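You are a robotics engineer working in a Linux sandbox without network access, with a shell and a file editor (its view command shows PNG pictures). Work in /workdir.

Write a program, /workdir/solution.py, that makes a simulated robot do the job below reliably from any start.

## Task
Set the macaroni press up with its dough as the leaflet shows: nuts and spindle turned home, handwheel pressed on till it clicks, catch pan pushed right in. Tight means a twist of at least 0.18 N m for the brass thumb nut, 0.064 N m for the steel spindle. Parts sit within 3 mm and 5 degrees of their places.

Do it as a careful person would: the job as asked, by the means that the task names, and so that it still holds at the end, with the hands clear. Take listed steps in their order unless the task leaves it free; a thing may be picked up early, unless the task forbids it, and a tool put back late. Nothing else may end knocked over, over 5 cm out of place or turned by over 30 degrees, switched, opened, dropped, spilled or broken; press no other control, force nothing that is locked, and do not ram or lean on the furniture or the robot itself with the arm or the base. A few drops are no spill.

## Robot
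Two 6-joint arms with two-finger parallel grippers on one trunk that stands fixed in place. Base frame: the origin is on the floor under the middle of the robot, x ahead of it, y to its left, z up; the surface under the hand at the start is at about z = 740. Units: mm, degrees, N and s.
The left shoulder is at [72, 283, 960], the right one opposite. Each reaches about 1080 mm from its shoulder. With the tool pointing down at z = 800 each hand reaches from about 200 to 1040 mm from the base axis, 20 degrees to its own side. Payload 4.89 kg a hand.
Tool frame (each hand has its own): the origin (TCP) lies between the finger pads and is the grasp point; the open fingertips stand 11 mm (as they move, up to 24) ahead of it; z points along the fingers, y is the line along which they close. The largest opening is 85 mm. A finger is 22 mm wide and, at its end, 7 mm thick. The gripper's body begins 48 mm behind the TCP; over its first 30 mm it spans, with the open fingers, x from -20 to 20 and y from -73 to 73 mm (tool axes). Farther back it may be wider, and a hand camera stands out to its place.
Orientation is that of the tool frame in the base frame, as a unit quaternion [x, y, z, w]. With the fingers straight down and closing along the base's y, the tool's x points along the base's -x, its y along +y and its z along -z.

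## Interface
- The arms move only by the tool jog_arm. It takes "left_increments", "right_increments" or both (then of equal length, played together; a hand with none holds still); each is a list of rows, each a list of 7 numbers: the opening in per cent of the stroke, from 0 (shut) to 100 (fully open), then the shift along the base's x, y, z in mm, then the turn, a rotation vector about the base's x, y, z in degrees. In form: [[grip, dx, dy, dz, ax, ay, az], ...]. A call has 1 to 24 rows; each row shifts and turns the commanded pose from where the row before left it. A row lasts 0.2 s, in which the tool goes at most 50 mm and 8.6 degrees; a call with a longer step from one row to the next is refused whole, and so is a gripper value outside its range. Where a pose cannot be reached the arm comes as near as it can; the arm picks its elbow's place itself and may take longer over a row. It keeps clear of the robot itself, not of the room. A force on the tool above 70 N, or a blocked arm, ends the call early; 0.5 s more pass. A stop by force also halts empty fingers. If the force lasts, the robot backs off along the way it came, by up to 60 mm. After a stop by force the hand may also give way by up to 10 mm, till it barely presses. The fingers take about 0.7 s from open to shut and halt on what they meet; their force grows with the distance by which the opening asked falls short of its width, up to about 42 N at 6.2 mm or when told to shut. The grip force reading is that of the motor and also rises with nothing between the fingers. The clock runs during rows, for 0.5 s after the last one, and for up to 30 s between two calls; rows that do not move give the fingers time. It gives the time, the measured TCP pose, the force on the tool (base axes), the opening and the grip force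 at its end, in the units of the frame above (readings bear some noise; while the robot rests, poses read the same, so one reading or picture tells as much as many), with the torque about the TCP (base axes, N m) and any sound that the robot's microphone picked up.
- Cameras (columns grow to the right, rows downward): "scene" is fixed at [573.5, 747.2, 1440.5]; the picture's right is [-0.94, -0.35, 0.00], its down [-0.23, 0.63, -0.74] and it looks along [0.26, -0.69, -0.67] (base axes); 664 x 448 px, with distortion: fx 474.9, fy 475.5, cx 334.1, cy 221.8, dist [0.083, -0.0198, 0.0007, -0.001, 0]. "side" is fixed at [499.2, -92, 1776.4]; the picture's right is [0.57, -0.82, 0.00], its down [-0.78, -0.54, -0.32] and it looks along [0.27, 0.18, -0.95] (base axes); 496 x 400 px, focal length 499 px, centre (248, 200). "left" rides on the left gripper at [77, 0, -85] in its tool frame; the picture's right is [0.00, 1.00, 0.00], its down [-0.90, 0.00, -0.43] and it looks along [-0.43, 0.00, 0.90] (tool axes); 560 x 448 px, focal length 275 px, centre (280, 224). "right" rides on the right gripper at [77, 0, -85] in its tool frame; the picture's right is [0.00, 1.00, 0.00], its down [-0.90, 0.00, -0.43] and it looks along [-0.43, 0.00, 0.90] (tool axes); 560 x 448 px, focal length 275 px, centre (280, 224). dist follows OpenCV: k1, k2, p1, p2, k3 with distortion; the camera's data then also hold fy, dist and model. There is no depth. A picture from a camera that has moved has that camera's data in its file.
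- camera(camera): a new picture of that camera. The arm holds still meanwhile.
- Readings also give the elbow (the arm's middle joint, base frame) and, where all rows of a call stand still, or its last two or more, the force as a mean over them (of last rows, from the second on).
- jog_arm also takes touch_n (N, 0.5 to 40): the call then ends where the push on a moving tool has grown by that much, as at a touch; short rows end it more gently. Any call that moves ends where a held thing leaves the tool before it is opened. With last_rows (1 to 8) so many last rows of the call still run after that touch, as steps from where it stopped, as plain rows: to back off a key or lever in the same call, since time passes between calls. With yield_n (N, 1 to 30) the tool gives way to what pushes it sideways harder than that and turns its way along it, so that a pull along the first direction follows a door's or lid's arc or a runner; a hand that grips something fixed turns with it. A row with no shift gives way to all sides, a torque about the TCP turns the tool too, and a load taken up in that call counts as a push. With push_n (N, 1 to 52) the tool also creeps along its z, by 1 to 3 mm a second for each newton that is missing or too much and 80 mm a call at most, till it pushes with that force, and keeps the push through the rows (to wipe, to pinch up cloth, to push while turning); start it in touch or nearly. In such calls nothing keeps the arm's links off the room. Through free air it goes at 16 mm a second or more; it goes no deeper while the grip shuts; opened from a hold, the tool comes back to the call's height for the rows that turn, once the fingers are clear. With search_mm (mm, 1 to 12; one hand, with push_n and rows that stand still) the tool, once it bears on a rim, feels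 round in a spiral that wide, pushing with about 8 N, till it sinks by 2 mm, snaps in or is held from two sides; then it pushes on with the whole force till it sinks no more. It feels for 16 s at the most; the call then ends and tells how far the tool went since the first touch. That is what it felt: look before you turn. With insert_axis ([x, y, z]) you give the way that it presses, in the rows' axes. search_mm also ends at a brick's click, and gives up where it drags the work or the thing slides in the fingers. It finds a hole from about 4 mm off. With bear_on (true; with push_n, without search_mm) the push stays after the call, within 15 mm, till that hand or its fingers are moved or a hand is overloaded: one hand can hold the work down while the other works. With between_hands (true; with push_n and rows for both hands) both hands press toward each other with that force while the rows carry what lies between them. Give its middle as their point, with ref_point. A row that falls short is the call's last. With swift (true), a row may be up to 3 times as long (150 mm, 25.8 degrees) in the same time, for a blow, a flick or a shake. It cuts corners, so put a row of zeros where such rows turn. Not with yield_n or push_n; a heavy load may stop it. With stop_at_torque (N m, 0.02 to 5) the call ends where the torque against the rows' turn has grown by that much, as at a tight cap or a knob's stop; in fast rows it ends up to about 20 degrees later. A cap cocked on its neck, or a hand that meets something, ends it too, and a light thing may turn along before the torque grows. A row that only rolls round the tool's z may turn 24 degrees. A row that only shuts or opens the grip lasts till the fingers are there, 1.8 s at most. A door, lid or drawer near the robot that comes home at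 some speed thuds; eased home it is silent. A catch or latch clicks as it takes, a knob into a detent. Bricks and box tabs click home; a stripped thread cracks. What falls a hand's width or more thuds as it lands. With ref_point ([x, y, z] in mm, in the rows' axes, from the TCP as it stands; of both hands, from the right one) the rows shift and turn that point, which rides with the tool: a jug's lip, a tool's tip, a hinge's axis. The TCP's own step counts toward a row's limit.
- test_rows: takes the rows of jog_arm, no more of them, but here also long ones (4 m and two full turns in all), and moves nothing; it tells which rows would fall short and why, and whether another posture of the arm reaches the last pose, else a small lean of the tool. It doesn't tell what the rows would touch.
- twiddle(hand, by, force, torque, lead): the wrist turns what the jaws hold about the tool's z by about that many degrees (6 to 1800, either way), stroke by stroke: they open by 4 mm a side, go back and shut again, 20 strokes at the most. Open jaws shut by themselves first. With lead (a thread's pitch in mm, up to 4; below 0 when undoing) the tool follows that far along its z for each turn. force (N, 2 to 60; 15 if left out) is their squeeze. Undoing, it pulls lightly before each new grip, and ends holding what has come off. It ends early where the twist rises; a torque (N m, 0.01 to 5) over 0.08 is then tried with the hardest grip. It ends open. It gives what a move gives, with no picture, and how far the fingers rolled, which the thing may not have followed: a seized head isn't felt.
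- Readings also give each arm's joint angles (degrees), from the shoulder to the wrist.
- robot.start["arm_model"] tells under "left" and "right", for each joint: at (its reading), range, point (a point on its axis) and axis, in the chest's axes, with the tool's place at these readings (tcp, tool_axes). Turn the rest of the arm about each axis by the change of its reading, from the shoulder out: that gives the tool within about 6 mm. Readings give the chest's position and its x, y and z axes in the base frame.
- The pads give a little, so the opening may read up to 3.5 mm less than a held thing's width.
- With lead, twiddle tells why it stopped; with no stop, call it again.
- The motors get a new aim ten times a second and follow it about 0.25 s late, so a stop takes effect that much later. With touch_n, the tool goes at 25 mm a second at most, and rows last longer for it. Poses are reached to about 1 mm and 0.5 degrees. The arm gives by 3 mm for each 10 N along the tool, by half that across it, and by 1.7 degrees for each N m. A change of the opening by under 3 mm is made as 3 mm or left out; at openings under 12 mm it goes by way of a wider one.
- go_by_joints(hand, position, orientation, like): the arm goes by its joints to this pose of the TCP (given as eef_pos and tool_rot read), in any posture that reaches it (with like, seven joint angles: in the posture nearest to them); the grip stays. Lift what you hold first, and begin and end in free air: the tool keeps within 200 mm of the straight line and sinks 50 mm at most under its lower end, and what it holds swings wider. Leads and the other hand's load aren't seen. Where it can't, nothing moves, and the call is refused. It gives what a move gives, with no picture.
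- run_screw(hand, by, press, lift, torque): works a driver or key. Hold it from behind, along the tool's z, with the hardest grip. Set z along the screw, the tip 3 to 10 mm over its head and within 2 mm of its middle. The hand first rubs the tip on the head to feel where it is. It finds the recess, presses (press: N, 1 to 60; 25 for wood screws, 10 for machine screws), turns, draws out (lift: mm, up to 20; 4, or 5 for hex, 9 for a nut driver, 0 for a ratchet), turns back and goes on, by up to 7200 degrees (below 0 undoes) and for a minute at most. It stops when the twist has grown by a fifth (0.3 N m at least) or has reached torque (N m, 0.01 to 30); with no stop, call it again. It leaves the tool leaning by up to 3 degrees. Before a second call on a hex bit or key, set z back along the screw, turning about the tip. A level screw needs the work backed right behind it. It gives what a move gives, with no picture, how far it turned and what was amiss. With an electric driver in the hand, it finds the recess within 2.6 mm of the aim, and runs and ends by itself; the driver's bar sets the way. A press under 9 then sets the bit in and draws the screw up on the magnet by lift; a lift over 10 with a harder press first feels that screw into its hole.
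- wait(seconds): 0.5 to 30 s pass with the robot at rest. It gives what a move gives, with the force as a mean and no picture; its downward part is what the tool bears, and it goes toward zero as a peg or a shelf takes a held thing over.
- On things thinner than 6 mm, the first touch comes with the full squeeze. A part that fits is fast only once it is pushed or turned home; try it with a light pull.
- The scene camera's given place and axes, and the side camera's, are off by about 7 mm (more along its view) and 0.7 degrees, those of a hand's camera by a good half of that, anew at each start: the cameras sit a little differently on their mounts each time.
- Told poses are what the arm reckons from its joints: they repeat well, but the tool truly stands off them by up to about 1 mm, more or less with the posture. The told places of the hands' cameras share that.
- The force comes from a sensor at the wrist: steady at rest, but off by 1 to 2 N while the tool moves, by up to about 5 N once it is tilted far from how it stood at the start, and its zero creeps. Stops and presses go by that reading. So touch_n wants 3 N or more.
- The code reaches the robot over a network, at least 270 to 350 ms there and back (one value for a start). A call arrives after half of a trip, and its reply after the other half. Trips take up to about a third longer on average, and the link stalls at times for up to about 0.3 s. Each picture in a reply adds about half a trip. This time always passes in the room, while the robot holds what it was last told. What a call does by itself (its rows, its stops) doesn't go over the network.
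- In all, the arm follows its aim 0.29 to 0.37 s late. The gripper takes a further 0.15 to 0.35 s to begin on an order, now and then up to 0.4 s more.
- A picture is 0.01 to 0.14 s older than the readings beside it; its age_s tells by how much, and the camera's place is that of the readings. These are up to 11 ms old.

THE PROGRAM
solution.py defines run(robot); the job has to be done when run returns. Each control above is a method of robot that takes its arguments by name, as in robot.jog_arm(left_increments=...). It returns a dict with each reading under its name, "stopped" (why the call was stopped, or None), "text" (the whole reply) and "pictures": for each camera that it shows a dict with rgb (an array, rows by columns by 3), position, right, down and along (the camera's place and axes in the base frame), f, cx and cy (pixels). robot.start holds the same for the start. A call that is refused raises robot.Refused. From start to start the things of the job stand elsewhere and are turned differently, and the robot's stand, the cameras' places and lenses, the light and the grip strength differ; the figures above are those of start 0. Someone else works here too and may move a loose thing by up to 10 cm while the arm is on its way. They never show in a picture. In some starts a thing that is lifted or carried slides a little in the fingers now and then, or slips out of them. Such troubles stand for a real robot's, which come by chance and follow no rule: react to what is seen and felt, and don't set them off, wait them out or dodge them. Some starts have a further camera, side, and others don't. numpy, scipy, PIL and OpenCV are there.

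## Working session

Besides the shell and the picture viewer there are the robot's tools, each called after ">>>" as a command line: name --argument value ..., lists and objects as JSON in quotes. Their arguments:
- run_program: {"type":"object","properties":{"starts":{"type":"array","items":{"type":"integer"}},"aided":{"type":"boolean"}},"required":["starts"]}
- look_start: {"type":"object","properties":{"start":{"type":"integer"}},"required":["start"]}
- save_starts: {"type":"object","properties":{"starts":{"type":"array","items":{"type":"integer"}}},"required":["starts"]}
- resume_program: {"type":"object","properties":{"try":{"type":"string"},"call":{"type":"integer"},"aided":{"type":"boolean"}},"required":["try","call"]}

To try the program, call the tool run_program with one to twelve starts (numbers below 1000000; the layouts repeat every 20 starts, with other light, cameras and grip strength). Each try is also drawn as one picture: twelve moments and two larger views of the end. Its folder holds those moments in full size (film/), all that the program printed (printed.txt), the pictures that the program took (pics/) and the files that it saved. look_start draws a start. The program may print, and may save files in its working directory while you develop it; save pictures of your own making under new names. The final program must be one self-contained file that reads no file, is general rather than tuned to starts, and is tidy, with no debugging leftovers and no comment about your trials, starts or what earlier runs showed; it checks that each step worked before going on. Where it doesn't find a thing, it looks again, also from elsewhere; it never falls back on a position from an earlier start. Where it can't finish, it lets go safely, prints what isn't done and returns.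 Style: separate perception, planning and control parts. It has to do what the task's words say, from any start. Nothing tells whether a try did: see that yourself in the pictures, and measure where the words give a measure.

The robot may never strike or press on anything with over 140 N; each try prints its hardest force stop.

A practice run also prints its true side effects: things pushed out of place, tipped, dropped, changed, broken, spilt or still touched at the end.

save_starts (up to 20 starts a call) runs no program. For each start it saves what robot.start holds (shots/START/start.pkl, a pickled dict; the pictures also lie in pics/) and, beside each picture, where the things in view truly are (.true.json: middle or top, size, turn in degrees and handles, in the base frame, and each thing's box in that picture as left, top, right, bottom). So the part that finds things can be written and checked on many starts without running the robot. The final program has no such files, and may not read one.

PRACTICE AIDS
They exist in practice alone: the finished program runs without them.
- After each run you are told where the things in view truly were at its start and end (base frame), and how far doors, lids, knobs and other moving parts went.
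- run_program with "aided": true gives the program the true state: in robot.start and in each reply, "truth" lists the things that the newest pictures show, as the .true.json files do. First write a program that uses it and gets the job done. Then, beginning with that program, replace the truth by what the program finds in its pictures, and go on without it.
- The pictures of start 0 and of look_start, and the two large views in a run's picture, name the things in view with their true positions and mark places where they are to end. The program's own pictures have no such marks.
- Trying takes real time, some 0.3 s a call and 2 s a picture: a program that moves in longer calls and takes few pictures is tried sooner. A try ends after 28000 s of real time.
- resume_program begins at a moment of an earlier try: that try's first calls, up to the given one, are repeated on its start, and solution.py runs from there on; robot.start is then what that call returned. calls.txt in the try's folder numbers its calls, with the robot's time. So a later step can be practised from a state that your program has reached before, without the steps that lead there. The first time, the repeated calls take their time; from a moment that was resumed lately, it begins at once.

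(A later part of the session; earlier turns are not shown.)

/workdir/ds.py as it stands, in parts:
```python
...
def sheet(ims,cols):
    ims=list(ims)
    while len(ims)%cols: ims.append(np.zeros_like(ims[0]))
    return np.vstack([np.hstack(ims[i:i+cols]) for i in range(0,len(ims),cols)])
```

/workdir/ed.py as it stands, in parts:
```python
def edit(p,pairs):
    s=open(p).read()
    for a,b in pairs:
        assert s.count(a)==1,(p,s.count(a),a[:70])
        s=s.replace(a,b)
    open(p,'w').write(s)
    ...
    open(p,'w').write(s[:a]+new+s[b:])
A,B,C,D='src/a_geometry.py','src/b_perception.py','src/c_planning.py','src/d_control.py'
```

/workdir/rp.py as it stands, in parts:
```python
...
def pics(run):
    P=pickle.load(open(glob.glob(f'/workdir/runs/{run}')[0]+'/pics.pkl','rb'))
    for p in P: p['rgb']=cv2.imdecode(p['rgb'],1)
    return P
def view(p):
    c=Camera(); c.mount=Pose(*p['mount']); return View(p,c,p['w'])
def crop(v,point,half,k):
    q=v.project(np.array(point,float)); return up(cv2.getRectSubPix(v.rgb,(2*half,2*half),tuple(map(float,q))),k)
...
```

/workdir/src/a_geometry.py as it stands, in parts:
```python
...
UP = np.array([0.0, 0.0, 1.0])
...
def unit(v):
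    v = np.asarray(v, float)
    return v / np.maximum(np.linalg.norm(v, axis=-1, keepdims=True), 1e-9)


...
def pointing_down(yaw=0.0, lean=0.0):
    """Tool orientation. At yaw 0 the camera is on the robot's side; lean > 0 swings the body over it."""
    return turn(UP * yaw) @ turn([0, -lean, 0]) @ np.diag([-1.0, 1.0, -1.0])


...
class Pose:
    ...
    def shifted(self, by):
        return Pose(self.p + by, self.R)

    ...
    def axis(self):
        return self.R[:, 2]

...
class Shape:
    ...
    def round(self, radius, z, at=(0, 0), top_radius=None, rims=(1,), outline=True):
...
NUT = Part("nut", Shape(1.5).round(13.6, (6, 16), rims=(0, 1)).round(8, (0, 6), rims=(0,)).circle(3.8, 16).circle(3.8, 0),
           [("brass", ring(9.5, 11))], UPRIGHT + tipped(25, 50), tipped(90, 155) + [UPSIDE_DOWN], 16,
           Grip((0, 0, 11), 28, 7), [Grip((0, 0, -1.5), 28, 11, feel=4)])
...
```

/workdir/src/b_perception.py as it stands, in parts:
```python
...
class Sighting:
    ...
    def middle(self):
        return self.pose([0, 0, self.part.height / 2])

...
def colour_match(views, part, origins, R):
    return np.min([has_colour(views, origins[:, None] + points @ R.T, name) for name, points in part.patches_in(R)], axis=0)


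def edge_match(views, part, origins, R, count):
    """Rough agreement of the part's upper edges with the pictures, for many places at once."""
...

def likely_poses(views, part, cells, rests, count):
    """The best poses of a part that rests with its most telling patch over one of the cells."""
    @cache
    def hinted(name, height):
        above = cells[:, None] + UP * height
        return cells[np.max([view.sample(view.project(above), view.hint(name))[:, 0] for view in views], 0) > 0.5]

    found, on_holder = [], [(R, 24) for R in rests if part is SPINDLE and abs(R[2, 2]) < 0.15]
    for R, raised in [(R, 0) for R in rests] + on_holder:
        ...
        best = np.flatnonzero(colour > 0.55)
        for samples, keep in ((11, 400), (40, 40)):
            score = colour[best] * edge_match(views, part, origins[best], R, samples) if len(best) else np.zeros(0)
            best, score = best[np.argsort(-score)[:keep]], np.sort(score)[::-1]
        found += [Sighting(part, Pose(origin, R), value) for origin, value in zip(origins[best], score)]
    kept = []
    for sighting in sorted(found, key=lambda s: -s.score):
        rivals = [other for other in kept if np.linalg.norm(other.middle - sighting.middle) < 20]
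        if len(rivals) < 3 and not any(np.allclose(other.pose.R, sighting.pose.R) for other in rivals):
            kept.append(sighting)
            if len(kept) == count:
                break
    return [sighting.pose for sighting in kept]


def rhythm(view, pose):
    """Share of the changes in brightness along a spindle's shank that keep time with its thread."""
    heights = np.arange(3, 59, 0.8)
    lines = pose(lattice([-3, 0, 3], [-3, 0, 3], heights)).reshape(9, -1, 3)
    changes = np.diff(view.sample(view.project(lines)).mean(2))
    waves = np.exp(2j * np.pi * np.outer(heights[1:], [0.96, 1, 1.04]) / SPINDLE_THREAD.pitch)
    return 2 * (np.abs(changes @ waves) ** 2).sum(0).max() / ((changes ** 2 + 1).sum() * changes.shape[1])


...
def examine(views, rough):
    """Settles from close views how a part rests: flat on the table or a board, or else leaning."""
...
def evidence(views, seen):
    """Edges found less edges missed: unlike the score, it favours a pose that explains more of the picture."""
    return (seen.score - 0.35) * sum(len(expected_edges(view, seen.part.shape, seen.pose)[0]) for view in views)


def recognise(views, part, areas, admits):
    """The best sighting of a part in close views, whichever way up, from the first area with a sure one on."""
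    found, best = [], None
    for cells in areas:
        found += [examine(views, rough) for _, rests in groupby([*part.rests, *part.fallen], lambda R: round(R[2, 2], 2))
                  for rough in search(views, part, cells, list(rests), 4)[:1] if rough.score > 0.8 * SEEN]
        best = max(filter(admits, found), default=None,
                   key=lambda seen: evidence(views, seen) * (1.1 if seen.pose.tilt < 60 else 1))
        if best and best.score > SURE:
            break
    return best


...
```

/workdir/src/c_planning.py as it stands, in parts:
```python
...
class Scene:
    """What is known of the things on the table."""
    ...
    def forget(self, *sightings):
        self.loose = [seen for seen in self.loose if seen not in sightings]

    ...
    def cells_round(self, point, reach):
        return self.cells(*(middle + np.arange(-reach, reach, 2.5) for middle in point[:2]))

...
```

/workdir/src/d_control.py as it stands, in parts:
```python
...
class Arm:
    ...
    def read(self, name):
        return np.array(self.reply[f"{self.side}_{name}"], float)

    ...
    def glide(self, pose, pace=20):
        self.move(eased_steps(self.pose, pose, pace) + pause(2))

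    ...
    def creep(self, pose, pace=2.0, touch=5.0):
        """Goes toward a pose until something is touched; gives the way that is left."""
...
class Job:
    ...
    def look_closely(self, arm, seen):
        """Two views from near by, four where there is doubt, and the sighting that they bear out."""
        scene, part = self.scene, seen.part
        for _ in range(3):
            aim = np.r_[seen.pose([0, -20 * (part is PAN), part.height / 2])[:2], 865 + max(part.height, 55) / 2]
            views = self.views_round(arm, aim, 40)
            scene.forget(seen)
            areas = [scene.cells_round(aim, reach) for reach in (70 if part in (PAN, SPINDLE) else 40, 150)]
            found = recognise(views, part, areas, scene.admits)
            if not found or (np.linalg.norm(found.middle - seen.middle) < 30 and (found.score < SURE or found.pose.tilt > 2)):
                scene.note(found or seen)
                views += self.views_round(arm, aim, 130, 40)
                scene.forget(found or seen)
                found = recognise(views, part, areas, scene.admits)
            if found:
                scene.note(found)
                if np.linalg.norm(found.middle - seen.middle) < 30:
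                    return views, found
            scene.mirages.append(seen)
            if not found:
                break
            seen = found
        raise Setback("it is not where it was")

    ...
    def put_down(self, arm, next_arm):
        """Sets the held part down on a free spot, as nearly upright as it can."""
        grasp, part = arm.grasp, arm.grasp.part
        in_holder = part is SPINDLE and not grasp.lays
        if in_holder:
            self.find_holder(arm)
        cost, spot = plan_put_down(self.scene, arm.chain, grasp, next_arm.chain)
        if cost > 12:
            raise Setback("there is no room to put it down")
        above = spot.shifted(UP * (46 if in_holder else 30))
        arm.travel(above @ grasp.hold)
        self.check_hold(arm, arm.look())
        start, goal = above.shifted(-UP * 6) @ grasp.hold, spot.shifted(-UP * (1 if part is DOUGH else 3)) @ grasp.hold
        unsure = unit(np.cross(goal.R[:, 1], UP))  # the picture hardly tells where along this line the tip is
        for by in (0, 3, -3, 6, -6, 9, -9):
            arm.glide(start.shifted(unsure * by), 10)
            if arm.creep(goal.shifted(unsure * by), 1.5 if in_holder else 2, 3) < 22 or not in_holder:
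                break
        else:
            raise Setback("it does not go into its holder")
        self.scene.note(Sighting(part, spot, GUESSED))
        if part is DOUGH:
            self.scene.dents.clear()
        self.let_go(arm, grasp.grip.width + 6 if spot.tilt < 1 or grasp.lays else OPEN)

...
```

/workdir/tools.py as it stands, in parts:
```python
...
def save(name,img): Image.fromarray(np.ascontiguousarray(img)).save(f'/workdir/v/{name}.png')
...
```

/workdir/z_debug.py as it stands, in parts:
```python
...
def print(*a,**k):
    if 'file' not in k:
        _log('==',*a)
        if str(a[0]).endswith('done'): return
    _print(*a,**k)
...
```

```bash
cd /workdir && grep -n -E "DROP|RESULT|==|recognise nut|search nut" runs/036_start297/log.txt | sed -n '/DROP nut/,$p' | cut -c1-230 | sed -n 1,70p
```

```text
341: 869.6 DROP nut [ 692.5 -175.4  922.4] y-173 t147.5
353: 889.1  recognise nut [82, 83] 0.67 ev71 t0 [ 678.6 -185.4  756.9] [(677, -186, 757, 138, 0), (660, -343, 757, 177, 0)]
361: 903.3 == nut: done
363: 903.3 RESULT nut 1 23s [(677, -186, 782, 138, 0), (660, -343, 757, 177, 0)]
367: 910.2 DROP nut [ 678.7 -185.4  903.6] y-135 t149.4
379: 928.7  recognise nut [86, 87] 0.58 ev67 t90 [ 730.5 -157.6  753.5] [(729, -157, 753, -4, 90), (660, -343, 757, 177, 0)]
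384: 937.0  recognise nut [88, 89] 0.52 ev47 t90 [ 730.5 -157.4  753.5] [(729, -157, 753, -4, 90), (660, -343, 757, 177, 0)]
389: 953.2  recognise nut [88, 89, 90, 91] 0.56 ev116 t90 [ 730.7 -157.6  753.3] [(729, -157, 753, -4, 90), (660, -343, 757, 177, 0)]
409:1000.2  recognise nut [94, 95] 0.74 ev87 t0 [515.1 -96.3 748. ] [(513, -97, 748, -82, 0), (660, -343, 757, 177, 0)]
417:1015.8 == nut: done
419:1015.8 RESULT nut 2 95s [(513, -97, 773, -82, 0), (660, -343, 757, 177, 0)]
423:1023.5 DROP nut [514.3 -96.5 933.5] y-164 t145.1
435:1042.8  recognise nut [98, 99] None []
440:1057.0  recognise nut [98, 99, 100, 101] None []
441:1057.0 == nut: it is not where it was
450:1073.5  recognise nut [102, 103] 0.74 ev88 t8 [ 661.7 -342.8  756.1] []
455:1089.1  recognise nut [102, 103, 104, 105] 0.63 ev125 t0 [ 661.7 -342.7  756.9] []
462:1104.9 == nut: the fingers missed it
478:1121.6  search nut [107, 108, 109] ['0.67 [ 706.2 -275.8  749.8] y-0 t14.8', '0.00 [ 660.  -344.7  741.7] y-0 t3.0']
486:1138.3  recognise nut [110, 111] 0.67 ev70 t0 [ 709.4 -277.7  756.9] []
494:1154.2 == nut: done
496:1154.2 RESULT nut 3 120s []
500:1161.7 DROP nut [ 709.  -277.2  966.7] y171 t137.7
512:1181.9  recognise nut [114, 115] None []
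517:1197.5  recognise nut [114, 115, 116, 117] 0.52 ev89 t90 [ 626.3 -246.5  762.6] []
522:1207.9  recognise nut [118, 119] 0.43 ev22 t80 [ 618.5 -245.8  755.5] []
527:1224.6  recognise nut [118, 119, 120, 121] None []
528:1224.6 == nut: it is not where it was
537:1243.6  recognise nut [122, 123] 0.46 ev34 t92 [ 616.9 -240.1  752.5] []
542:1252.4  recognise nut [124, 125] 0.45 ev30 t78 [ 618.7 -245.4  755.8] []
547:1269.3  recognise nut [124, 125, 126, 127] None []
548:1269.3 == nut: it is not where it was
564:1293.5  search nut [128, 129, 130] ['0.44 [ 635.3 -247.7  750.1] y180 t41.4']
582:1327.3  search nut [131, 132, 133, 134, 135, 136, 137] ['0.40 [ 634.3 -247.   748.1] y180 t38.7', '0.23 [ 610.3 -229.   762.6] y0 t80.1', '0.13 [ 607.1 -257.5  763.6] y-19 t87.1']
598:1357.1  search nut [138, 139, 140, 141, 142, 143, 144] ['0.49 [548.9 150.4 764.1] y-22 t85.5', '0.45 [579.9 163.8 755.8] y-120 t55.9', '0.42 [568.5 119.8 747.9] y101 t41.9']
604:1373.3  recognise nut [145, 146] None []
609:1390.2  recognise nut [145, 146, 147, 148] None []
610:1390.2 == nut: it is not where it was
629:1427.6  search nut [149, 150, 151, 152, 153, 154, 155] ['0.41 [ 632.  -245.4  744.1] y180 t30.9', '0.24 [ 610.4 -228.6  762.2] y0 t80.3', '0.16 [ 606.2 -255.   768. ] y-21 t83.6']
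645:1457.4  search nut [156, 157, 158, 159, 160, 161, 162] ['0.47 [555.8 160.9 760.9] y-58 t84.5', '0.45 [606.1 138.5 752.9] y-1 t100.0', '0.44 [555.7 127.5 744.2] y40 t51.0']
650:1469.2  recognise nut [163, 164] 0.45 ev21 t0 [562.  145.2 757. ] []
655:1478.3  recognise nut [165, 166] None []
660:1495.8  recognise nut [165, 166, 167, 168] None []
661:1495.8 == nut: it is not where it was
677:1521.8  search nut [169, 170, 171] ['0.54 [559.4 159.1 755.7] y-40 t56.0', '0.52 [555.6 128.6 744.2] y42 t40.3', '0.43 [580.1 153.7 741. ] y-90 t24.3']
695:1553.6  search nut [172, 173, 174, 175, 176, 177, 178] ['0.45 [549.9 151.8 752.9] y-22 t83.9', '0.44 [579.7 163.  754.3] y-120 t55.6', '0.44 [606.2 139.5 754. ] y0 t100.8']
711:1585.4  search nut [179, 180, 181, 182, 183, 184, 185] ['0.38 [ 627.7 -249.7  769.5] y-99 t167.4', '0.24 [ 608.  -231.5  762.7] y17 t78.5']
717:1600.7  recognise nut [186, 187] 0.45 ev23 t0 [560.  142.6 757. ] []
722:1610.3  recognise nut [188, 189] 0.43 ev23 t90 [560.2 150.  762.6] []
727:1627.7  recognise nut [188, 189, 190, 191] 0.42 ev39 t81 [594.3 140.2 752.2] []
732:1641.5  recognise nut [192, 193] None []
737:1658.4  recognise nut [192, 193, 194, 195] 0.42 ev33 t0 [561.2 132.7 757. ] []
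738:1658.4 == nut: it is not where it was
747:1679.4  recognise nut [196, 197] 0.43 ev23 t90 [562.  151.4 753.6] []
752:1697.2  recognise nut [196, 197, 198, 199] None []
753:1697.2 == nut: it is not where it was
769:1723.8  search nut [200, 201, 202] ['0.52 [555.8 128.3 744.2] y42 t41.3', '0.49 [557.6 156.  752.6] y-20 t49.6', '0.42 [601.2 135.7 748.8] y160 t47.0']
787:1755.5  search nut [203, 204, 205, 206, 207, 208, 209] ['0.49 [548.6 149.5 766.1] y-22 t86.5', '0.44 [589.8 113.7 751. ] y122 t87.7', '0.43 [576.6 157.2 747.2] y-135 t20.7']
803:1787.2  search nut [210, 211, 212, 213, 214, 215, 216] ['0.42 [ 631.9 -244.8  744.1] y179 t32.1', '0.27 [ 610.  -228.8  761.5] y-0 t85.6', '0.14 [ 606.4 -257.1  765.7] y-20 t89.1']
808:1797.8  recognise nut [217, 218] 0.42 ev16 t24 [ 623.4 -247.4  757.3] []
813:1814.4  recognise nut [217, 218, 219, 220] None []
814:1814.4 == nut: it is not where it was
833:1851.0  search nut [221, 222, 223, 224, 225, 226, 227] ['0.39 [ 628.3 -249.5  766.2] y-80 t160.1', '0.23 [ 609.8 -229.   763.9] y-0 t77.5']
849:1880.9  search nut [228, 229, 230, 231, 232, 233, 234] ['0.47 [550.  151.2 754.8] y-21 t87.0', '0.42 [589.8 114.2 752.1] y122 t87.1', '0.42 [567.  123.6 752.4] y101 t43.4']
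850:1880.9 == nut: it is not to be seen
866:1900.5  search nut [235, 236, 237] ['0.54 [561.4 161.6 756.4] y-40 t53.6', '0.52 [555.7 128.2 744. ] y42 t40.2', '0.45 [601.  134.9 745.2] y180 t47.8']
870:1900.5 == TEST: nut: given up
871:1900.5 RESULT nut 4 FAILED
890:1957.7 == pan: done
892:1957.7 RESULT pan 0 47s []
```

```bash
cd /workdir && cat src/c_planning.py
```

```text
# ======================================================================================
# Planning
# ======================================================================================

HIGHEST = 1055.0  # of the TCP, so that the wrist stays under the shelf
FARTHEST = 980.0  # no part is looked for beyond this x
OVER_POSTS = 207.0  # in the stand's frame: at this height a part clears the studs
STANDOFF = 50.0  # from here a hand has its last look at a part
CLEAR = 0.03  # the risk of a pose that is well away from everything
STILL = np.zeros((1, 3))
WAY_UP = UP * np.array([[0], [15], [35], [70], [120]])
PAN_LAID = Pose([0, -52, 14])  # in the stand's frame: the pan's nose is between the rails
PAN_LIFT = 11.0  # it is carried there over the rails and under the deck
PAN_HOVER = 60.0  # and comes straight down before the deck from this much higher


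class Chain:
    """An arm's joints, as the robot describes them."""

    def __init__(self, start, side):
        model = start["arm_model"][side]
        chest = Pose(start["chest position"], np.transpose(start["chest axes"]))
        self.home, self.limits, points, axes = (np.delete(model[key], 2, 0) for key in ("at", "range", "point", "axis"))
        self.points, self.axes = chest(points), unit(axes @ chest.R.T)
        self.tool = chest @ Pose(model["tcp"], np.transpose(model["tool_axes"]))
        self.sense = np.sign(self.axes[5] @ self.tool.axis)

    def _forward(self, angles):
        moved, points, axes = Pose(np.zeros(3)), [], []
        for angle, point, axis in zip(angles - self.home[:5], self.points, self.axes):
            points.append(moved(point))
            axes.append(moved.R @ axis)
            R = turn(axis * angle)
            moved = moved @ Pose(point - R @ point, R)
        return moved @ self.tool, np.array(points), np.array(axes)

    def posture(self, pose):
        """The wrist's roll about the tool's z and balls that cover the forearm; None if out of reach."""
        angles = self.home[:5]
        for _ in range(15):
            tool, points, axes = self._forward(angles)
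            error = np.r_[pose.p - tool.p, 300 * (pose.axis - tool.axis)]
            if np.abs(error).max() < 1:
                break
            step = np.linalg.lstsq(np.c_[np.cross(axes, tool.p - points), 300 * np.cross(axes, tool.axis)].T, error)[0]
            angles = angles + np.degrees(step) / max(1, np.abs(step).max() / 0.5)
        else:
            return None
        roll = wrap(self.sense * self.home[5] + turn_between(tool.R, pose.R) @ tool.axis)
        if abs(roll) > 168 or np.any(angles < self.limits[:5, 0] + 12) or np.any(angles > self.limits[:5, 1] - 12):
            return None
        joints = [points[2], points[3], points[4], tool([0, 0, -242]), tool([0, 0, -190])]
        centres = np.vstack([np.linspace(a, b, 1 + int(np.linalg.norm(b - a) / 40)) for a, b in zip(joints, joints[1:])])
        return roll, np.c_[centres, np.full(len(centres), 52)]

    def reaches(self, position):
        return self.posture(Pose(position, pointing_down())) is not None

    def within_reach(self, pose):
        """A pose, drawn toward the shoulder as far as the arm needs."""
        inward = unit((self.points[0] - pose.p) * [1, 1, 0])
        return next(filter(self.posture, (pose.shifted(inward * by) for by in range(0, 400, 8))), pose)


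class Scene:
    """What is known of the things on the table."""

    def __init__(self):
        self.stand = self.leaflet = self.holder = None
        self.loose = []  # sightings
        self.seated = []
        self.views = []  # from high up, for what the models leave out
        self.misses = []  # the tool poses in which taking a part has just failed
        self.mirages = []  # sightings that a close look did not bear out
        self.dents = []  # the directions in which the dough has given way

    def press(self):
        pieces = [(seat.part.shape, self.stand @ seat.pose) for seat in self.seated]
        return [(STAND.shape, self.stand)] + pieces if self.stand else []

    def note(self, seen):
        """Enters a sighting in place of those that it contradicts."""
        self.loose = [other for other in self.loose if np.linalg.norm(other.middle - seen.middle) > 22] + [seen]

    def forget(self, *sightings):
        self.loose = [seen for seen in self.loose if seen not in sightings]

    def settle(self, seat):
        """Enters a part as seated, in place of all sightings but those that may be of its twin."""
        self.seated.append(seat)
        twin = any(other.part is seat.part for other in SEATS if other not in self.seated)
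        self.loose = [seen for seen in self.loose if seen.part is not seat.part or (twin and seen.score < GUESSED)]

    def dented(self, tool):
        """How often the dough has given way along the line on which a tool closes."""
        return sum((dent @ tool.R[:, 1]) ** 2 for dent in self.dents)

    def fixtures(self):
        others = [(LEAFLET.shape, self.leaflet), (SIDE_WALL, self.stand and Pose(self.stand.p * [0, 1, 0]))]
        return self.press() + [(shape, pose) for shape, pose in others if pose]

    def solids(self, but=None):
        loose = [(seen.part.shape, seen.pose) for seen in self.loose if seen is not but]
        holders = [self.holder] if self.holder else [seen.pose for seen in self.loose if seen.in_holder]
        return self.fixtures() + loose + [(HOLDER.shape, pose) for pose in holders]

    def room(self, points):
        """Distances of points from the press, the leaflet and the wall."""
        return np.min([shape.distances(at.inverse()(points)).min(0) for shape, at in self.fixtures()], axis=0)

    def cells(self, xs, ys):
        """Places where a loose part may be: on the table, on the boards or on a flat top of the press."""
        cells = lattice(xs[xs < FARTHEST], ys, LEVELS)
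        return cells[(self.room(cells + UP * 6) > 4) & ((cells[:, 2] <= BOARD) | (self.room(cells - UP * 2) < 0))]

    def cells_round(self, point, reach):
        return self.cells(*(middle + np.arange(-reach, reach, 2.5) for middle in point[:2]))

    def admits(self, seen):
        """Whether a sighting can be that of a loose part: low down or over the deck, and inside nothing."""
        low = seen.middle[2] < BOARD + 55 or np.all(np.abs(self.stand.inverse()(seen.middle)[:2]) < [95, 55])
        return seen.score > SEEN and low and seen.middle[0] < FARTHEST and self.room(seen.middle[None])[0] > 0

    def way_out(self, seen):
        """The shift that brings a part out from under the deck, so that it can rise."""
        x, y, z = self.stand.inverse()(seen.pose(seen.part.shape.points)).T
        side, clear = np.sign(y.mean()), DECK[1][1] + 4
        under = (np.abs(x) < DECK[0][1]) & (z < DECK[2][0])
        return self.stand.R[:, 1] * side * (clear - (side * y[under]).min(initial=clear))

    def doubted(self, seen):
        """A sighting, marked down for each time that the part was not found there."""
        times = sum(old.part is seen.part and np.linalg.norm(old.middle - seen.middle) < 30 for old in self.mirages)
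        return Sighting(seen.part, seen.pose, seen.score * 0.75 ** times)

    def ground(self, points):
        """Height of the table, or of a board if one is there or may be."""
        near, far = ((points * [1, 1, 0] + UP * BOARD)[:, None] + ring(radius, 0, 6) for radius in (5, 22))
        table, wood = ([has_colour(self.views, around, name) for around in (near, far)] for name in ("table", "wood"))
        return np.where(table[0] - 3 * wood[0] + (table[1] - wood[1]) / 2 > 0.15, TABLE, BOARD)

    def doubt(self, points):
        """Share of the points that pictures show, but never against bare table or board."""
        shown = free = np.zeros(len(points), bool)
        for view in self.views:
            pixels = view.project(points[:, None])
            bare = view.sample(pixels, view.colour("table")) + view.sample(pixels, view.colour("wood")) > 0.4
            shown, free = shown | view.shows(pixels)[:, 0], free | (view.shows(pixels) & bare)[:, 0]
        return np.mean(shown & ~free)

    def risk(self, chain, pose, hand, shifts=STILL, but=None):
        """How near an arm comes to things as its tool is shifted from a pose: 0 far off, 1 or more touching."""
        posture = chain.posture(pose)
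        if posture is None:
            return np.inf
        balls = np.vstack([np.c_[pose(hand[:, :3]), hand[:, 3]], posture[1]])
        centres, radii = (balls[:, :3] + shifts[:, None]).reshape(-1, 3), np.tile(balls[:, 3], len(shifts))
        risk = sum(np.exp(-((shape.distances(at.inverse()(centres)) - radii) / (2 + radii / 5)).min(1)).sum()
                   for shape, at in self.solids(but))
        bottoms = centres[:, 2] - radii
        low, bulky = bottoms < BOARD + 20, (bottoms < TABLE + 130) & (radii > 15)
        if low.any():
            risk += np.exp(-((bottoms[low] - self.ground(centres[low])) / (1 + radii[low] / 8)).min())
        if bulky.any():
            risk += 0.2 * self.doubt(centres[bulky] - UP * radii[bulky, None])
        return risk

    def cost(self, chain, pose, *sweep, roll=0):
        """The risk, and a little more for a wrist that is far from a roll."""
        risk = self.risk(chain, pose, *sweep)
        return risk + 0.05 * ((chain.posture(pose)[0] - roll) / 120) ** 2 if risk < np.inf else risk

    def visit_cost(self, chain, tool, hand, but=None):
        """The cost of taking or leaving a part: the hand comes and goes along its fingers, or out and up."""
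        back, out = -tool.axis * np.array([[0], [12], [28], [STANDOFF]]), self.way_out(but) if but else STILL[0]
        if not all(chain.posture(tool.shifted(by)) for by in (back[-1], out + UP * STANDOFF)):
            return np.inf
        missed = sum(np.exp(-(np.linalg.norm(turn_between(tool.R, miss.R)) / 35) ** 2) for miss in self.misses
                     if np.linalg.norm(tool.p - miss.p) < 30)
        return self.cost(chain, tool, hand, np.vstack([out + WAY_UP, back, back[-1] + WAY_UP[2:]]), but) + 0.6 * missed


@dataclass
class Grasp:
    part: Part
    grip: Grip
    hold: Pose  # the tool in the part's frame
    lean: float  # of the tool from the part's axis
    spare: float  # by how much the fingers are opened beyond the part's width
    tool: Pose  # where the part is taken

    @property
    def opening(self):
        return min(self.grip.width + self.spare, OPEN)

    @property
    def lays(self):
        """Whether it is a grasp of the spindle that serves only to lay it where there is more room."""
        return self.part is SPINDLE and (self.grip.width < 15 or not -35 < self.lean < 65)

    @property
    def hand(self):
        return np.vstack([hand_spheres(self.grip.width), hand_spheres(self.opening)])

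    @property
    def fits(self):
        """Whether the pads bear on the part and nothing else of the hand meets it."""
        hand = hand_spheres(self.grip.width + 5)
        pads = self.hold(lattice([-6, 0, 6], [self.grip.width / 2 - 1.5], finger_reach(self.grip.width) - np.r_[3, 8, 15]))
        return (self.part.shape.distances(self.hold(hand[:, :3])) - hand[:, 3]).min() > 0 \
            and self.part.shape.distances(pads).min() < 0.5

    @property
    def load(self):
        """The hand with the part in it."""
        points = self.hold.inverse()(self.part.shape.edges(np.array([1e4, 0, 0]))[0][::4])
        return np.vstack([hand_spheres(self.grip.width), np.c_[points, np.full(len(points), 12)]])


def lean_cost(pose):
    return 0.25 * ((180 - pose.tilt) / 45) ** 3


def cheapest(options, dear):
    """The least cost and its thing among (cost, thing) pairs, where dear(thing) adds to the cost."""
    least, best = np.inf, None
    for cost, thing in sorted(options, key=lambda option: option[0]):
        if cost >= least:
            break
        cost += dear(thing)
        if cost < least:
            least, best = cost, thing
    return least, best


def grasps(seen, grip, leans):
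    """The grasps of a sighted part, each with its cost for a leaning tool, a shallow grip and tight fingers."""
    part = seen.part
    for at in [seen.pose] + [seen.pose @ Pose(UP * part.height, UPSIDE_DOWN)] * part.reversible:
        for spin, lean, short in product(grip.spins, leans, (0, 3, 6)):
            R = pointing_down(spin, lean)
            hold = Pose(grip.middle + R[:, 2] * (grip.depth - short - finger_reach(grip.width)), R)
            cost = lean_cost(at @ hold) + 0.025 * short ** 2
            if cost < 1.5:
                yield cost, Grasp(part, grip, hold, lean, 20, at @ hold)
                yield cost + 0.15, Grasp(part, grip, hold, lean, 10, at @ hold)


def settings(grasp):
    """Ways to set a held part down, with their costs: upright, so that it tips toward that, or as it lay."""
    hand, part = grasp.hand, grasp.part
    tips = {86: 1.1} if grasp.lays else {0: 0, 30: 0.4, 50: 0.6, 65: 0.8, 75: 1.4, 85: 1.6, 180: 2.7}
    for tip in tips if grasp.lays or abs(grasp.lean) > 60 else (0,):
        R = turn(grasp.hold.R[:, 1] * np.copysign(tip, grasp.lean))
        pose = Pose(-R[:, 2] * [1, 1, 0] * part.height / 2 - UP * part.shape.lowest(R), R)
        drop = max(0, 2 + (hand[:, 3] - (pose @ grasp.hold)(hand[:, :3])[:, 2]).max())
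        yield lean_cost(pose @ grasp.hold) + tips[tip] + drop / 6, pose.shifted(UP * drop)


def plan_grasp(scene, chain, seen):
    """A straight grasp or, where that is hard to make, a leaning one to stand the part upright with."""
    def dear(grasp):
        return scene.visit_cost(chain, grasp.tool, grasp.hand, seen) + 0.8 * (part is DOUGH) * scene.dented(grasp.tool)

    part = seen.part
    detour = 0.3 if seen.pose.tilt > 12 or part is PAN else 1.0
    straight = cheapest(grasps(seen, part.grip, [0]), dear)
    if straight[0] < detour:
        return straight
    leans, grips = {0, -128, 128, *range(-165, 181, 15)}, [*part.other_grips] + [part.grip] * (part is not DOUGH)
    leaning = cheapest([(cost + detour + min(cost for cost, _ in settings(grasp)), grasp)
                        for grip in grips for cost, grasp in grasps(seen, grip, leans) if grasp.fits], dear)
    return min(straight, leaning, key=lambda plan: plan[0])


def plan_pan_entry(scene, chain, grasp, but=None):
    """Where the held pan comes down before the deck: straight, or with its handle swung aside."""
    handle = np.vstack([grasp.hand, [*grasp.hold.inverse()([0, -64, 13]), 9]])
    options = []
    for yaw in (0, -12, 12, -24, 24):
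        R = turn(UP * yaw)
        options.append((abs(yaw) / 200, Pose([0, -47 - 35 * abs(R[1, 0]), PAN_LAID.p[2] + PAN_LIFT] - R[:, 1] * 35, R)))

    def dear(entry):
        tool = scene.stand @ entry @ grasp.hold
        return scene.cost(chain, tool, handle, WAY_UP, but) if chain.posture(tool.shifted(UP * PAN_HOVER)) else np.inf

    return cheapest(options, dear)


def plan_pan_grasp(scene, chain, seen):
    """A grasp of the pan's handle with which it can also be laid between the rails."""
    def dear(grasp):
        cost = scene.visit_cost(chain, grasp.tool, grasp.hand, seen)
        cost += scene.cost(chain, scene.stand @ PAN_LAID @ grasp.hold, grasp.hand, WAY_UP, seen)
        return cost + plan_pan_entry(scene, chain, grasp, seen)[0] if cost < 5 else cost + 5

    return cheapest(grasps(seen, PAN.grip, range(-40, 41, 5)), dear)


def plan_pan_turn(scene, chain, seen):
    """After how many parts the pan is laid ready: after all, unless the press would then bar the arm's way."""
    costs = {}
    for count in (len(SEATS), 7, 1):
        later = copy(scene)
        later.seated = SEATS[:count]
        later.loose = [other for other in scene.loose if other.part not in [seat.part for seat in later.seated]]
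        costs[count] = plan_pan_grasp(later, chain, seen)[0]
        if costs[count] < 0.6:
            break
    return min(costs, key=costs.get)


def plan_pan_push(scene, chain, way):
    """The pose in which shut fingers end when they have pushed the pan's handle in by a given way."""
    options, out = [], -scene.stand.R[:, 1]
    for spin, sideways, outward, aside in product(range(0, 360, 90), range(-40, 41, 10), range(0, 41, 10), (0, -9, 9)):
        R = turn([outward, 0, 0]) @ turn([0, sideways, 0]) @ pointing_down(spin)
        x, y, z = (lattice([-11, 11], [-8, 8], [finger_reach(0)]) @ R.T).T
        tool = scene.stand @ Pose([aside - x.mean(), -70 - y.max(), 19 - z.min()], R)
        options.append((lean_cost(tool) + abs(aside) / 40, tool))
    sweep = np.vstack([out * np.arange(0, way, 20)[:, None], out * way + WAY_UP, out * 15 + WAY_UP])

    def dear(tool):
        reached = all(chain.posture(tool.shifted(out * by + UP * STANDOFF)) for by in (15, way))
        return scene.cost(chain, tool, hand_spheres(0), sweep) if reached else np.inf

    return cheapest(options, dear)


def plan_seating(scene, chain, grasp, seat):
    """Where a held part is lowered to, turned so that the hand keeps clearest; a screw's has room to turn."""
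    hand = np.vstack([hand_spheres(grasp.grip.width + spare) for spare in (0, 14)])

    def dear(place):
        tool = scene.stand @ place @ grasp.hold
        near, high = tool.shifted(UP * seat.hover), tool.shifted(UP * max(seat.hover, OVER_POSTS - place.p[2]))
        if not chain.posture(near):
            return np.inf
        way = np.vstack([np.linspace(tool.p, near.p, 3), np.linspace(near.p, chain.within_reach(high).p, 4)])
        return scene.cost(chain, tool, hand, way - tool.p, roll=-110 if seat.thread else 0)

    return cheapest([(0, seat.pose @ Pose(UP * seat.rest, turn(UP * spin))) for spin in grasp.grip.spins], dear)


def free_spots(scene, chain, near):
    """Bare, flat places to stand a part on that an arm reaches, the best first."""
    spots = lattice(np.arange(450, 800, 15), near[1] + np.arange(-450, 451, 15), [TABLE, BOARD])
    around = spots[:, None] + np.r_[ring(42, 0, 12), ring(20, 0, 6)]
    bare = np.where(spots[:, 2] == TABLE, *(has_colour(scene.views, around, name) for name in ("table", "wood")))
    room = np.min([shape.distances(at.inverse()(spots + UP * 8)).min(0) for shape, at in scene.solids()], axis=0)
    cost = 4 * (1 - bare) + np.exp((50 - room) / 20) + np.linalg.norm(spots - near, axis=1) / 500
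    kept = []
    for index in np.argsort(cost):
        if all(np.linalg.norm(spots[index] - spot) > 35 for _, spot in kept) and chain.reaches(spots[index] + UP * 200):
            kept.append((cost[index], spots[index]))
            if len(kept) == 6:
                break
    return kept


def plan_put_down(scene, chain, grasp, next_chain):
    """Where, and how turned, a held part is set down so that it can be taken anew."""
    def dear(pose):
        cost = scene.visit_cost(chain, pose @ grasp.hold, grasp.hand)
        if cost < 5 and (part is PAN or grasp.lays):
            grip, lean = (PAN.grip, 0) if part is PAN else (SPINDLE.other_grips[0], 45)
            cost += min(5, cheapest(grasps(Sighting(part, pose, GUESSED), grip, [lean]),
                                    lambda later: scene.visit_cost(next_chain, later.tool, later.hand))[0])
        return cost

    part = grasp.part
    spots = [(0, scene.holder.p)] if part is SPINDLE and not grasp.lays else free_spots(scene, next_chain, grasp.tool.p)
    return cheapest([(spot_cost + cost, Pose(spot, R) @ setting) for spot_cost, spot in spots
                     for cost, setting in settings(grasp) for R in turned(360, 30)], dear)


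def first_clear(options, risk, margin):
    """The first option whose risk is under a margin; failing that, the first that is about as good as any."""
    rated = []
    for option in options:
        rated.append((risk(option), option))
        if rated[-1][0] < margin:
            return option
    least = min(value for value, _ in rated)
    return next((option for value, option in rated if value < least + margin / 3), rated[-1][1])


def plan_look(scene, chain, position, yaw, lean, hand):
    """The lowest clear pose at or over a position, as near to a yaw as the wrist can roll."""
    bearing = np.degrees(np.arctan2(*(position - chain.points[0])[1::-1]))
    R = pointing_down(bearing + np.clip(wrap(yaw - bearing), -155, 155), lean)
    y = max(position[1], scene.stand.p[1] - 460) if scene.stand else position[1]
    poses = (chain.within_reach(Pose([position[0], y, z], R)) for z in np.r_[np.arange(position[2], HIGHEST, 15), HIGHEST])
    return first_clear(poses, lambda pose: scene.risk(chain, pose, hand), CLEAR)


def between(start, end, roll, share):
    """A pose on the way from one to another along which the tool rolls by the given angle."""
    swing = turn_between(start.R, end.R @ turn(-UP * roll))
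    return Pose(start.p + share * (end.p - start.p), turn(share * swing) @ start.R @ turn(UP * share * roll))


def plan_route(scene, chain, start, end, roll, hand):
    """The two corners of a way that rises no higher than it needs to, crosses over and comes down."""
    def risk(corners):
        count = 2 + int(max(np.linalg.norm(corners[1].p - corners[0].p) / 25, abs(roll) / 15))
        return max(scene.risk(chain, between(*corners, roll, share), hand) for share in np.linspace(0, 1, count))

    heights = np.r_[np.arange(max(start.p[2], end.p[2]), HIGHEST, 20), max(HIGHEST, end.p[2])]
    return first_clear(([chain.within_reach(pose.shifted(UP * (z - pose.p[2]))) for pose in (start, end)] for z in heights),
                       risk, 3 * CLEAR)
```

```bash
cd /workdir && cat rp.py | head -40; cat > t90.py <<'E'
from rp import *
P=pics('036_start297')
ims=[]
for i in (114,115,118,119,120,121,124,125):
    v=view(P[i]); ims.append(crop(v,np.array([622,-246,755.]),60,3))
save('a',sheet(ims,4))
E
OMP_NUM_THREADS=1 python t90.py; ls runs/036_start297; tail -30 runs/036_start297/printed.txt
```

```text
from dev import *
def pics(run):
    P=pickle.load(open(glob.glob(f'/workdir/runs/{run}')[0]+'/pics.pkl','rb'))
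    for p in P: p['rgb']=cv2.imdecode(p['rgb'],1)
    return P
def view(p):
    c=Camera(); c.mount=Pose(*p['mount']); return View(p,c,p['w'])
def crop(v,point,half,k):
    q=v.project(np.array(point,float)); return up(cv2.getRectSubPix(v.rgb,(2*half,2*half),tuple(map(float,q))),k)
def ptruth(p,n): return [t for t in p['truth'] or [] if t['name'].endswith(n)]
calls.txt
film
film.png
log.txt
pics
pics.pkl
printed.txt
solution.py
nut: it is not where it was
nut: the fingers missed it
nut: it is not where it was
nut: it is not where it was
nut: it is not where it was
nut: it is not where it was
nut: it is not where it was
nut: it is not where it was
nut: it is not where it was
nut: it is not to be seen
TEST: nut: given up
RESULT nut 4 FAILED
```

View /workdir/v/a.png

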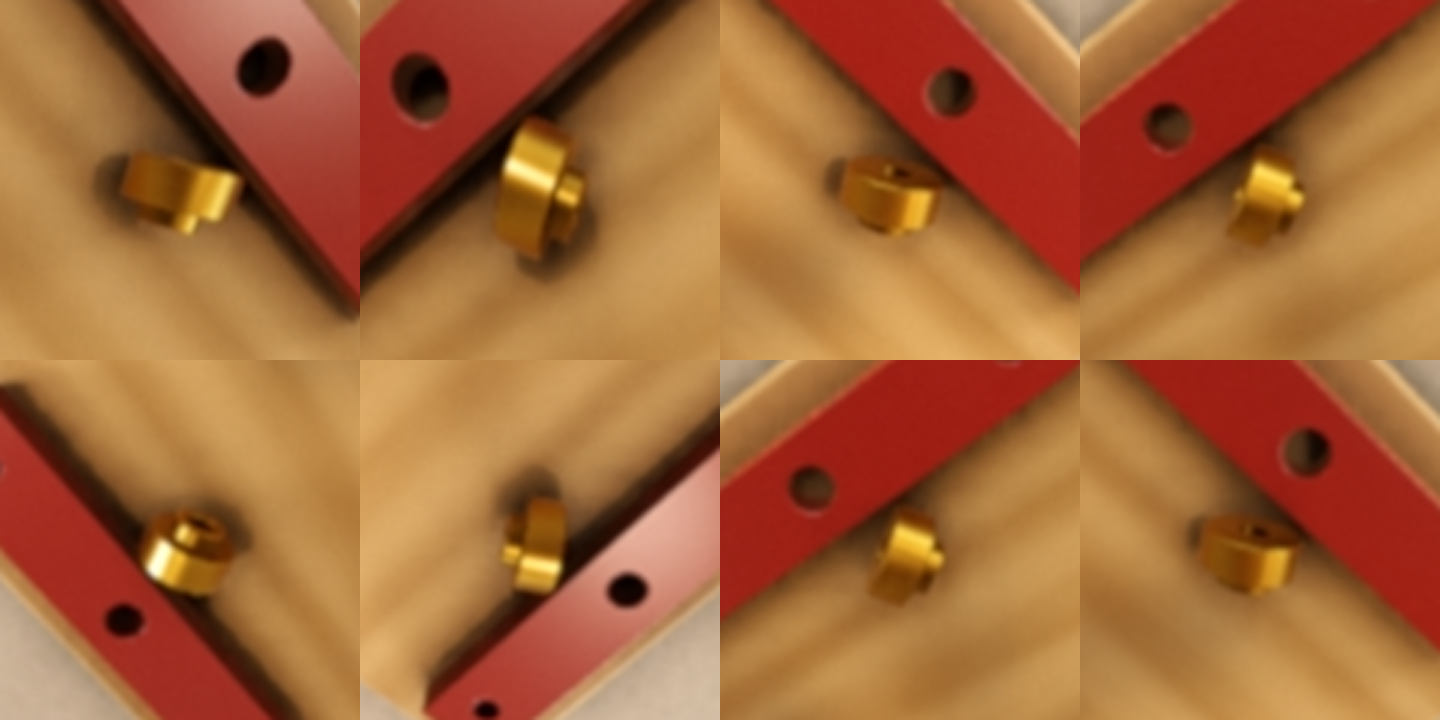

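```bash
cd /workdir && cat > t91.py <<'E'
from rp import *
P=pics('036_start297')
V=lambda *ii:[view(P[i]) for i in ii]
sc=Scene(); sc.stand=Pose(*P[114]['stand'])
aim=np.array([626,-246,860.])
def rec(vs):
    return recognise(vs,NUT,[sc.cells_round(aim,40)],sc.admits)
def show(n,s,vs): print(n, s and (round(s.score,2), s.middle.round(1), round(s.pose.tilt), s.pose.axis.round(2), round(evidence(vs,s))))
vs=V(114,115,116,117); a=rec(vs); show('first',a,vs)
for ii in ((114,115),(118,119),(118,119,120,121),(122,123),(124,125),(124,125,126,127)):
    vs=V(*ii); show(str(ii)+' rec',rec(vs),vs); show('   examine',examine(vs,a),vs)
    for t in (90,):
        rests=[R for R in NUT.fallen if abs(R[2,2])<0.1]
        print('   likely',[ (Sighting(NUT,p,0).middle.round(0),p.axis.round(1)) for p in likely_poses(vs,NUT,sc.cells_round(aim,40),rests,4)])
    print('   colour',colour_match(vs,NUT,a.pose.p[None],a.pose.R), edge_match(vs,NUT,a.pose.p[None],a.pose.R,40))
E
OMP_NUM_THREADS=1 python t91.py
```

```text
first (np.float64(0.52), array([ 626.3, -246.5,  762.6]), 90, array([-0.88, -0.48,  0.  ]), 89)
(114, 115) rec None
   examine (np.float64(0.52), array([ 626.4, -246.5,  762.6]), 90, array([-0.87, -0.49,  0.  ]), 49)
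   likely [(array([ 634., -247.,  754.]), array([-0.9, -0.3,  0. ])), (array([ 616., -251.,  763.]), array([1., 0., 0.])), (array([ 631., -252.,  763.]), array([-0.8, -0.6,  0. ])), (array([ 616., -231.,  754.]), array([1., 0., 0.]))]
   colour [1.] [0.21]
(118, 119) rec (np.float64(0.44), array([ 618.8, -244.7,  754.5]), 80, array([ 0.98, -0.09,  0.17]), 25)
   examine (np.float64(0.56), array([ 626.3, -246.1,  762.6]), 90, array([-0.88, -0.48, -0.  ]), 58)
   likely [(array([ 618., -246.,  754.]), array([1., 0., 0.])), (array([ 618., -242.,  754.]), array([ 0.9, -0.3,  0. ])), (array([ 631., -255.,  754.]), array([-0.8,  0.6,  0. ])), (array([ 616., -230.,  763.]), array([-0.9, -0.3,  0. ]))]
   colour [1.] [0.09]
(118, 119, 120, 121) rec (np.float64(0.54), array([ 626.1, -246.1,  762.6]), 90, array([-0.88, -0.48,  0.  ]), 104)
   examine (np.float64(0.54), array([ 626.1, -246.1,  762.6]), 90, array([-0.88, -0.48, -0.  ]), 106)
   likely [(array([ 628., -249.,  763.]), array([-0.8, -0.6,  0. ])), (array([ 631., -245.,  754.]), array([-0.9, -0.3,  0. ])), (array([ 618., -248.,  754.]), array([1., 0., 0.])), (array([ 618., -228.,  763.]), array([1., 0., 0.]))]
   colour [0.9] [0.18]
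(122, 123) rec (np.float64(0.49), array([ 625.7, -246.2,  762.6]), 90, array([-0.87, -0.5 ,  0.  ]), 40)
   examine (np.float64(0.49), array([ 625.7, -246.2,  762.6]), 90, array([-0.86, -0.5 ,  0.  ]), 39)
   likely [(array([ 616., -246.,  763.]), array([1., 0., 0.])), (array([ 618., -226.,  754.]), array([1., 0., 0.])), (array([ 634., -251.,  763.]), array([-1.,  0.,  0.])), (array([ 629., -245.,  763.]), array([-0.9, -0.3,  0. ]))]
   colour [0.95] [0.16]
(124, 125) rec (np.float64(0.45), array([ 618.8, -245.7,  755.4]), 78, array([ 0.97, -0.1 ,  0.21]), 30)
   examine (np.float64(0.5), array([ 626.2, -246.3,  762.5]), 90, array([-0.87, -0.49, -0.  ]), 40)
   likely [(array([ 618., -246.,  754.]), array([1., 0., 0.])), (array([ 631., -253.,  754.]), array([-0.8,  0.6,  0. ])), (array([ 630., -251.,  754.]), array([-0.5,  0.9,  0. ])), (array([ 618., -240.,  763.]), array([ 0.9, -0.3,  0. ]))]
   colour [1.] [0.09]
(124, 125, 126, 127) rec None
   examine (np.float64(0.48), array([ 626. , -246.4,  762.5]), 90, array([-0.88, -0.48, -0.  ]), 75)
   likely [(array([ 634., -247.,  754.]), array([-0.9, -0.3,  0. ])), (array([ 631., -252.,  763.]), array([-0.8, -0.6,  0. ])), (array([ 618., -248.,  754.]), array([1., 0., 0.])), (array([ 618., -228.,  763.]), array([1., 0., 0.]))]
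   colour [0.91] [0.18]
```

```bash
cd /workdir && cp -r src src_v8 && python - <<'E'
from ed import *
edit(B,[('''def recognise(views, part, areas, admits):
    """The best sighting of a part in close views, whichever way up, from the first area with a sure one on."""
    found, best = [], None
''','''def recognise(views, part, areas, admits, earlier=None):
    """The best sighting of a part in close views, whichever way up, from the first area with a sure one on."""
    found, best = [examine(views, earlier)] if earlier else [], None
''')])
edit(D,[('''            found = recognise(views, part, areas, scene.admits)
            if not found or''','''            found = recognise(views, part, areas, scene.admits, seen)
            if not found or'''),
('''                scene.forget(found or seen)
                found = recognise(views, part, areas, scene.admits)
''','''                scene.forget(found or seen)
                found = recognise(views, part, areas, scene.admits, found or seen)
'''),
('''        unsure = unit(np.cross(goal.R[:, 1], UP))  # the picture hardly tells where along this line the tip is
        for by in (0, 3, -3, 6, -6, 9, -9):
            arm.glide(start.shifted(unsure * by), 10)
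            if arm.creep(goal.shifted(unsure * by), 1.5 if in_holder else 2, 3) < 22 or not in_holder:
                break
''','''        for by in plan_probes(goal):
            arm.glide(start.shifted(by), 10)
            if arm.creep(goal.shifted(by), 1.5 if in_holder else 2, 3) < 22 or not in_holder:
                break
''')])
edit(C,[('''def first_clear(options''','''def plan_probes(tool):
    """Shifts at which a held tip is tried in a hole; the picture tells less of where it is across the fingers."""
    steps = sorted(((3 * i + 1.5 * j, 2 * j) for i in range(-3, 4) for j in (-1, 0, 1)), key=lambda by: np.hypot(by[0] / 3, by[1]))
    across = unit(np.cross(tool.R[:, 1], UP))
    return np.array(steps) @ [across, np.cross(UP, across)]


def first_clear(options''')])
E
cat > t92.py <<'E'
from rp import *
import time, dev
P=pics('036_start297')
V=lambda *ii:[view(P[i]) for i in ii]
sc=Scene(); sc.stand=Pose(*P[114]['stand'])
aim=np.array([626,-246,860.])
src=open('src/b_perception.py').read()
i=src.index('def likely_poses'); j=src.index('def rhythm')
for rivals,count in ((3,4),(6,6),(8,8)):
    exec(src[i:j].replace('len(rivals) < 3',f'len(rivals) < {rivals}').replace('== count',f'== {count}'),dev.__dict__)
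    t=time.time()
    for ii in ((114,115),(118,119),(118,119,120,121),(122,123),(124,125),(124,125,126,127)):
        vs=V(*ii); s=recognise(vs,NUT,[sc.cells_round(aim,40)],sc.admits)
        print(rivals,ii, s and (round(s.score,2), s.middle.round(1), round(s.pose.tilt)))
    print(time.time()-t)
print(plan_probes(Pose([0,0,0],pointing_down())).round(1).tolist())
E
OMP_NUM_THREADS=1 python t92.py
```

```text
3 (114, 115) None
3 (118, 119) (np.float64(0.44), array([ 618.8, -244.7,  754.5]), 80)
3 (118, 119, 120, 121) (np.float64(0.54), array([ 626.1, -246.1,  762.6]), 90)
3 (122, 123) (np.float64(0.49), array([ 625.7, -246.2,  762.6]), 90)
3 (124, 125) (np.float64(0.45), array([ 618.8, -245.7,  755.4]), 78)
3 (124, 125, 126, 127) None
5.898904323577881
6 (114, 115) None
6 (118, 119) (np.float64(0.56), array([ 626.6, -246.1,  761.6]), 91)
6 (118, 119, 120, 121) (np.float64(0.54), array([ 626.1, -246.1,  762.6]), 90)
6 (122, 123) (np.float64(0.49), array([ 625.7, -246.2,  762.6]), 90)
6 (124, 125) (np.float64(0.45), array([ 618.8, -245.7,  755.4]), 78)
6 (124, 125, 126, 127) None
7.014565944671631
8 (114, 115) None
8 (118, 119) (np.float64(0.56), array([ 626.6, -246.1,  761.6]), 91)
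8 (118, 119, 120, 121) (np.float64(0.45), array([ 621.1, -249. ,  762.6]), 90)
8 (122, 123) (np.float64(0.49), array([ 625.7, -246.2,  762.6]), 90)
8 (124, 125) (np.float64(0.45), array([ 618.8, -245.7,  755.4]), 78)
8 (124, 125, 126, 127) None
8.043006420135498
[[0.0, 0.0, 0.0], [-3.0, 0.0, 0.0], [3.0, 0.0, 0.0], [-6.0, 0.0, 0.0], [6.0, 0.0, 0.0], [-1.5, 2.0, 0.0], [-1.5, -2.0, 0.0], [1.5, 2.0, 0.0], [1.5, -2.0, 0.0], [-4.5, 2.0, 0.0], [-4.5, -2.0, 0.0], [4.5, 2.0, 0.0], [4.5, -2.0, 0.0], [-9.0, 0.0, 0.0], [9.0, 0.0, 0.0], [-7.5, 2.0, 0.0], [-7.5, -2.0, 0.0], [7.5, 2.0, 0.0], [7.5, -2.0, 0.0], [-10.5, -2.0, 0.0], [10.5, 2.0, 0.0]]
```

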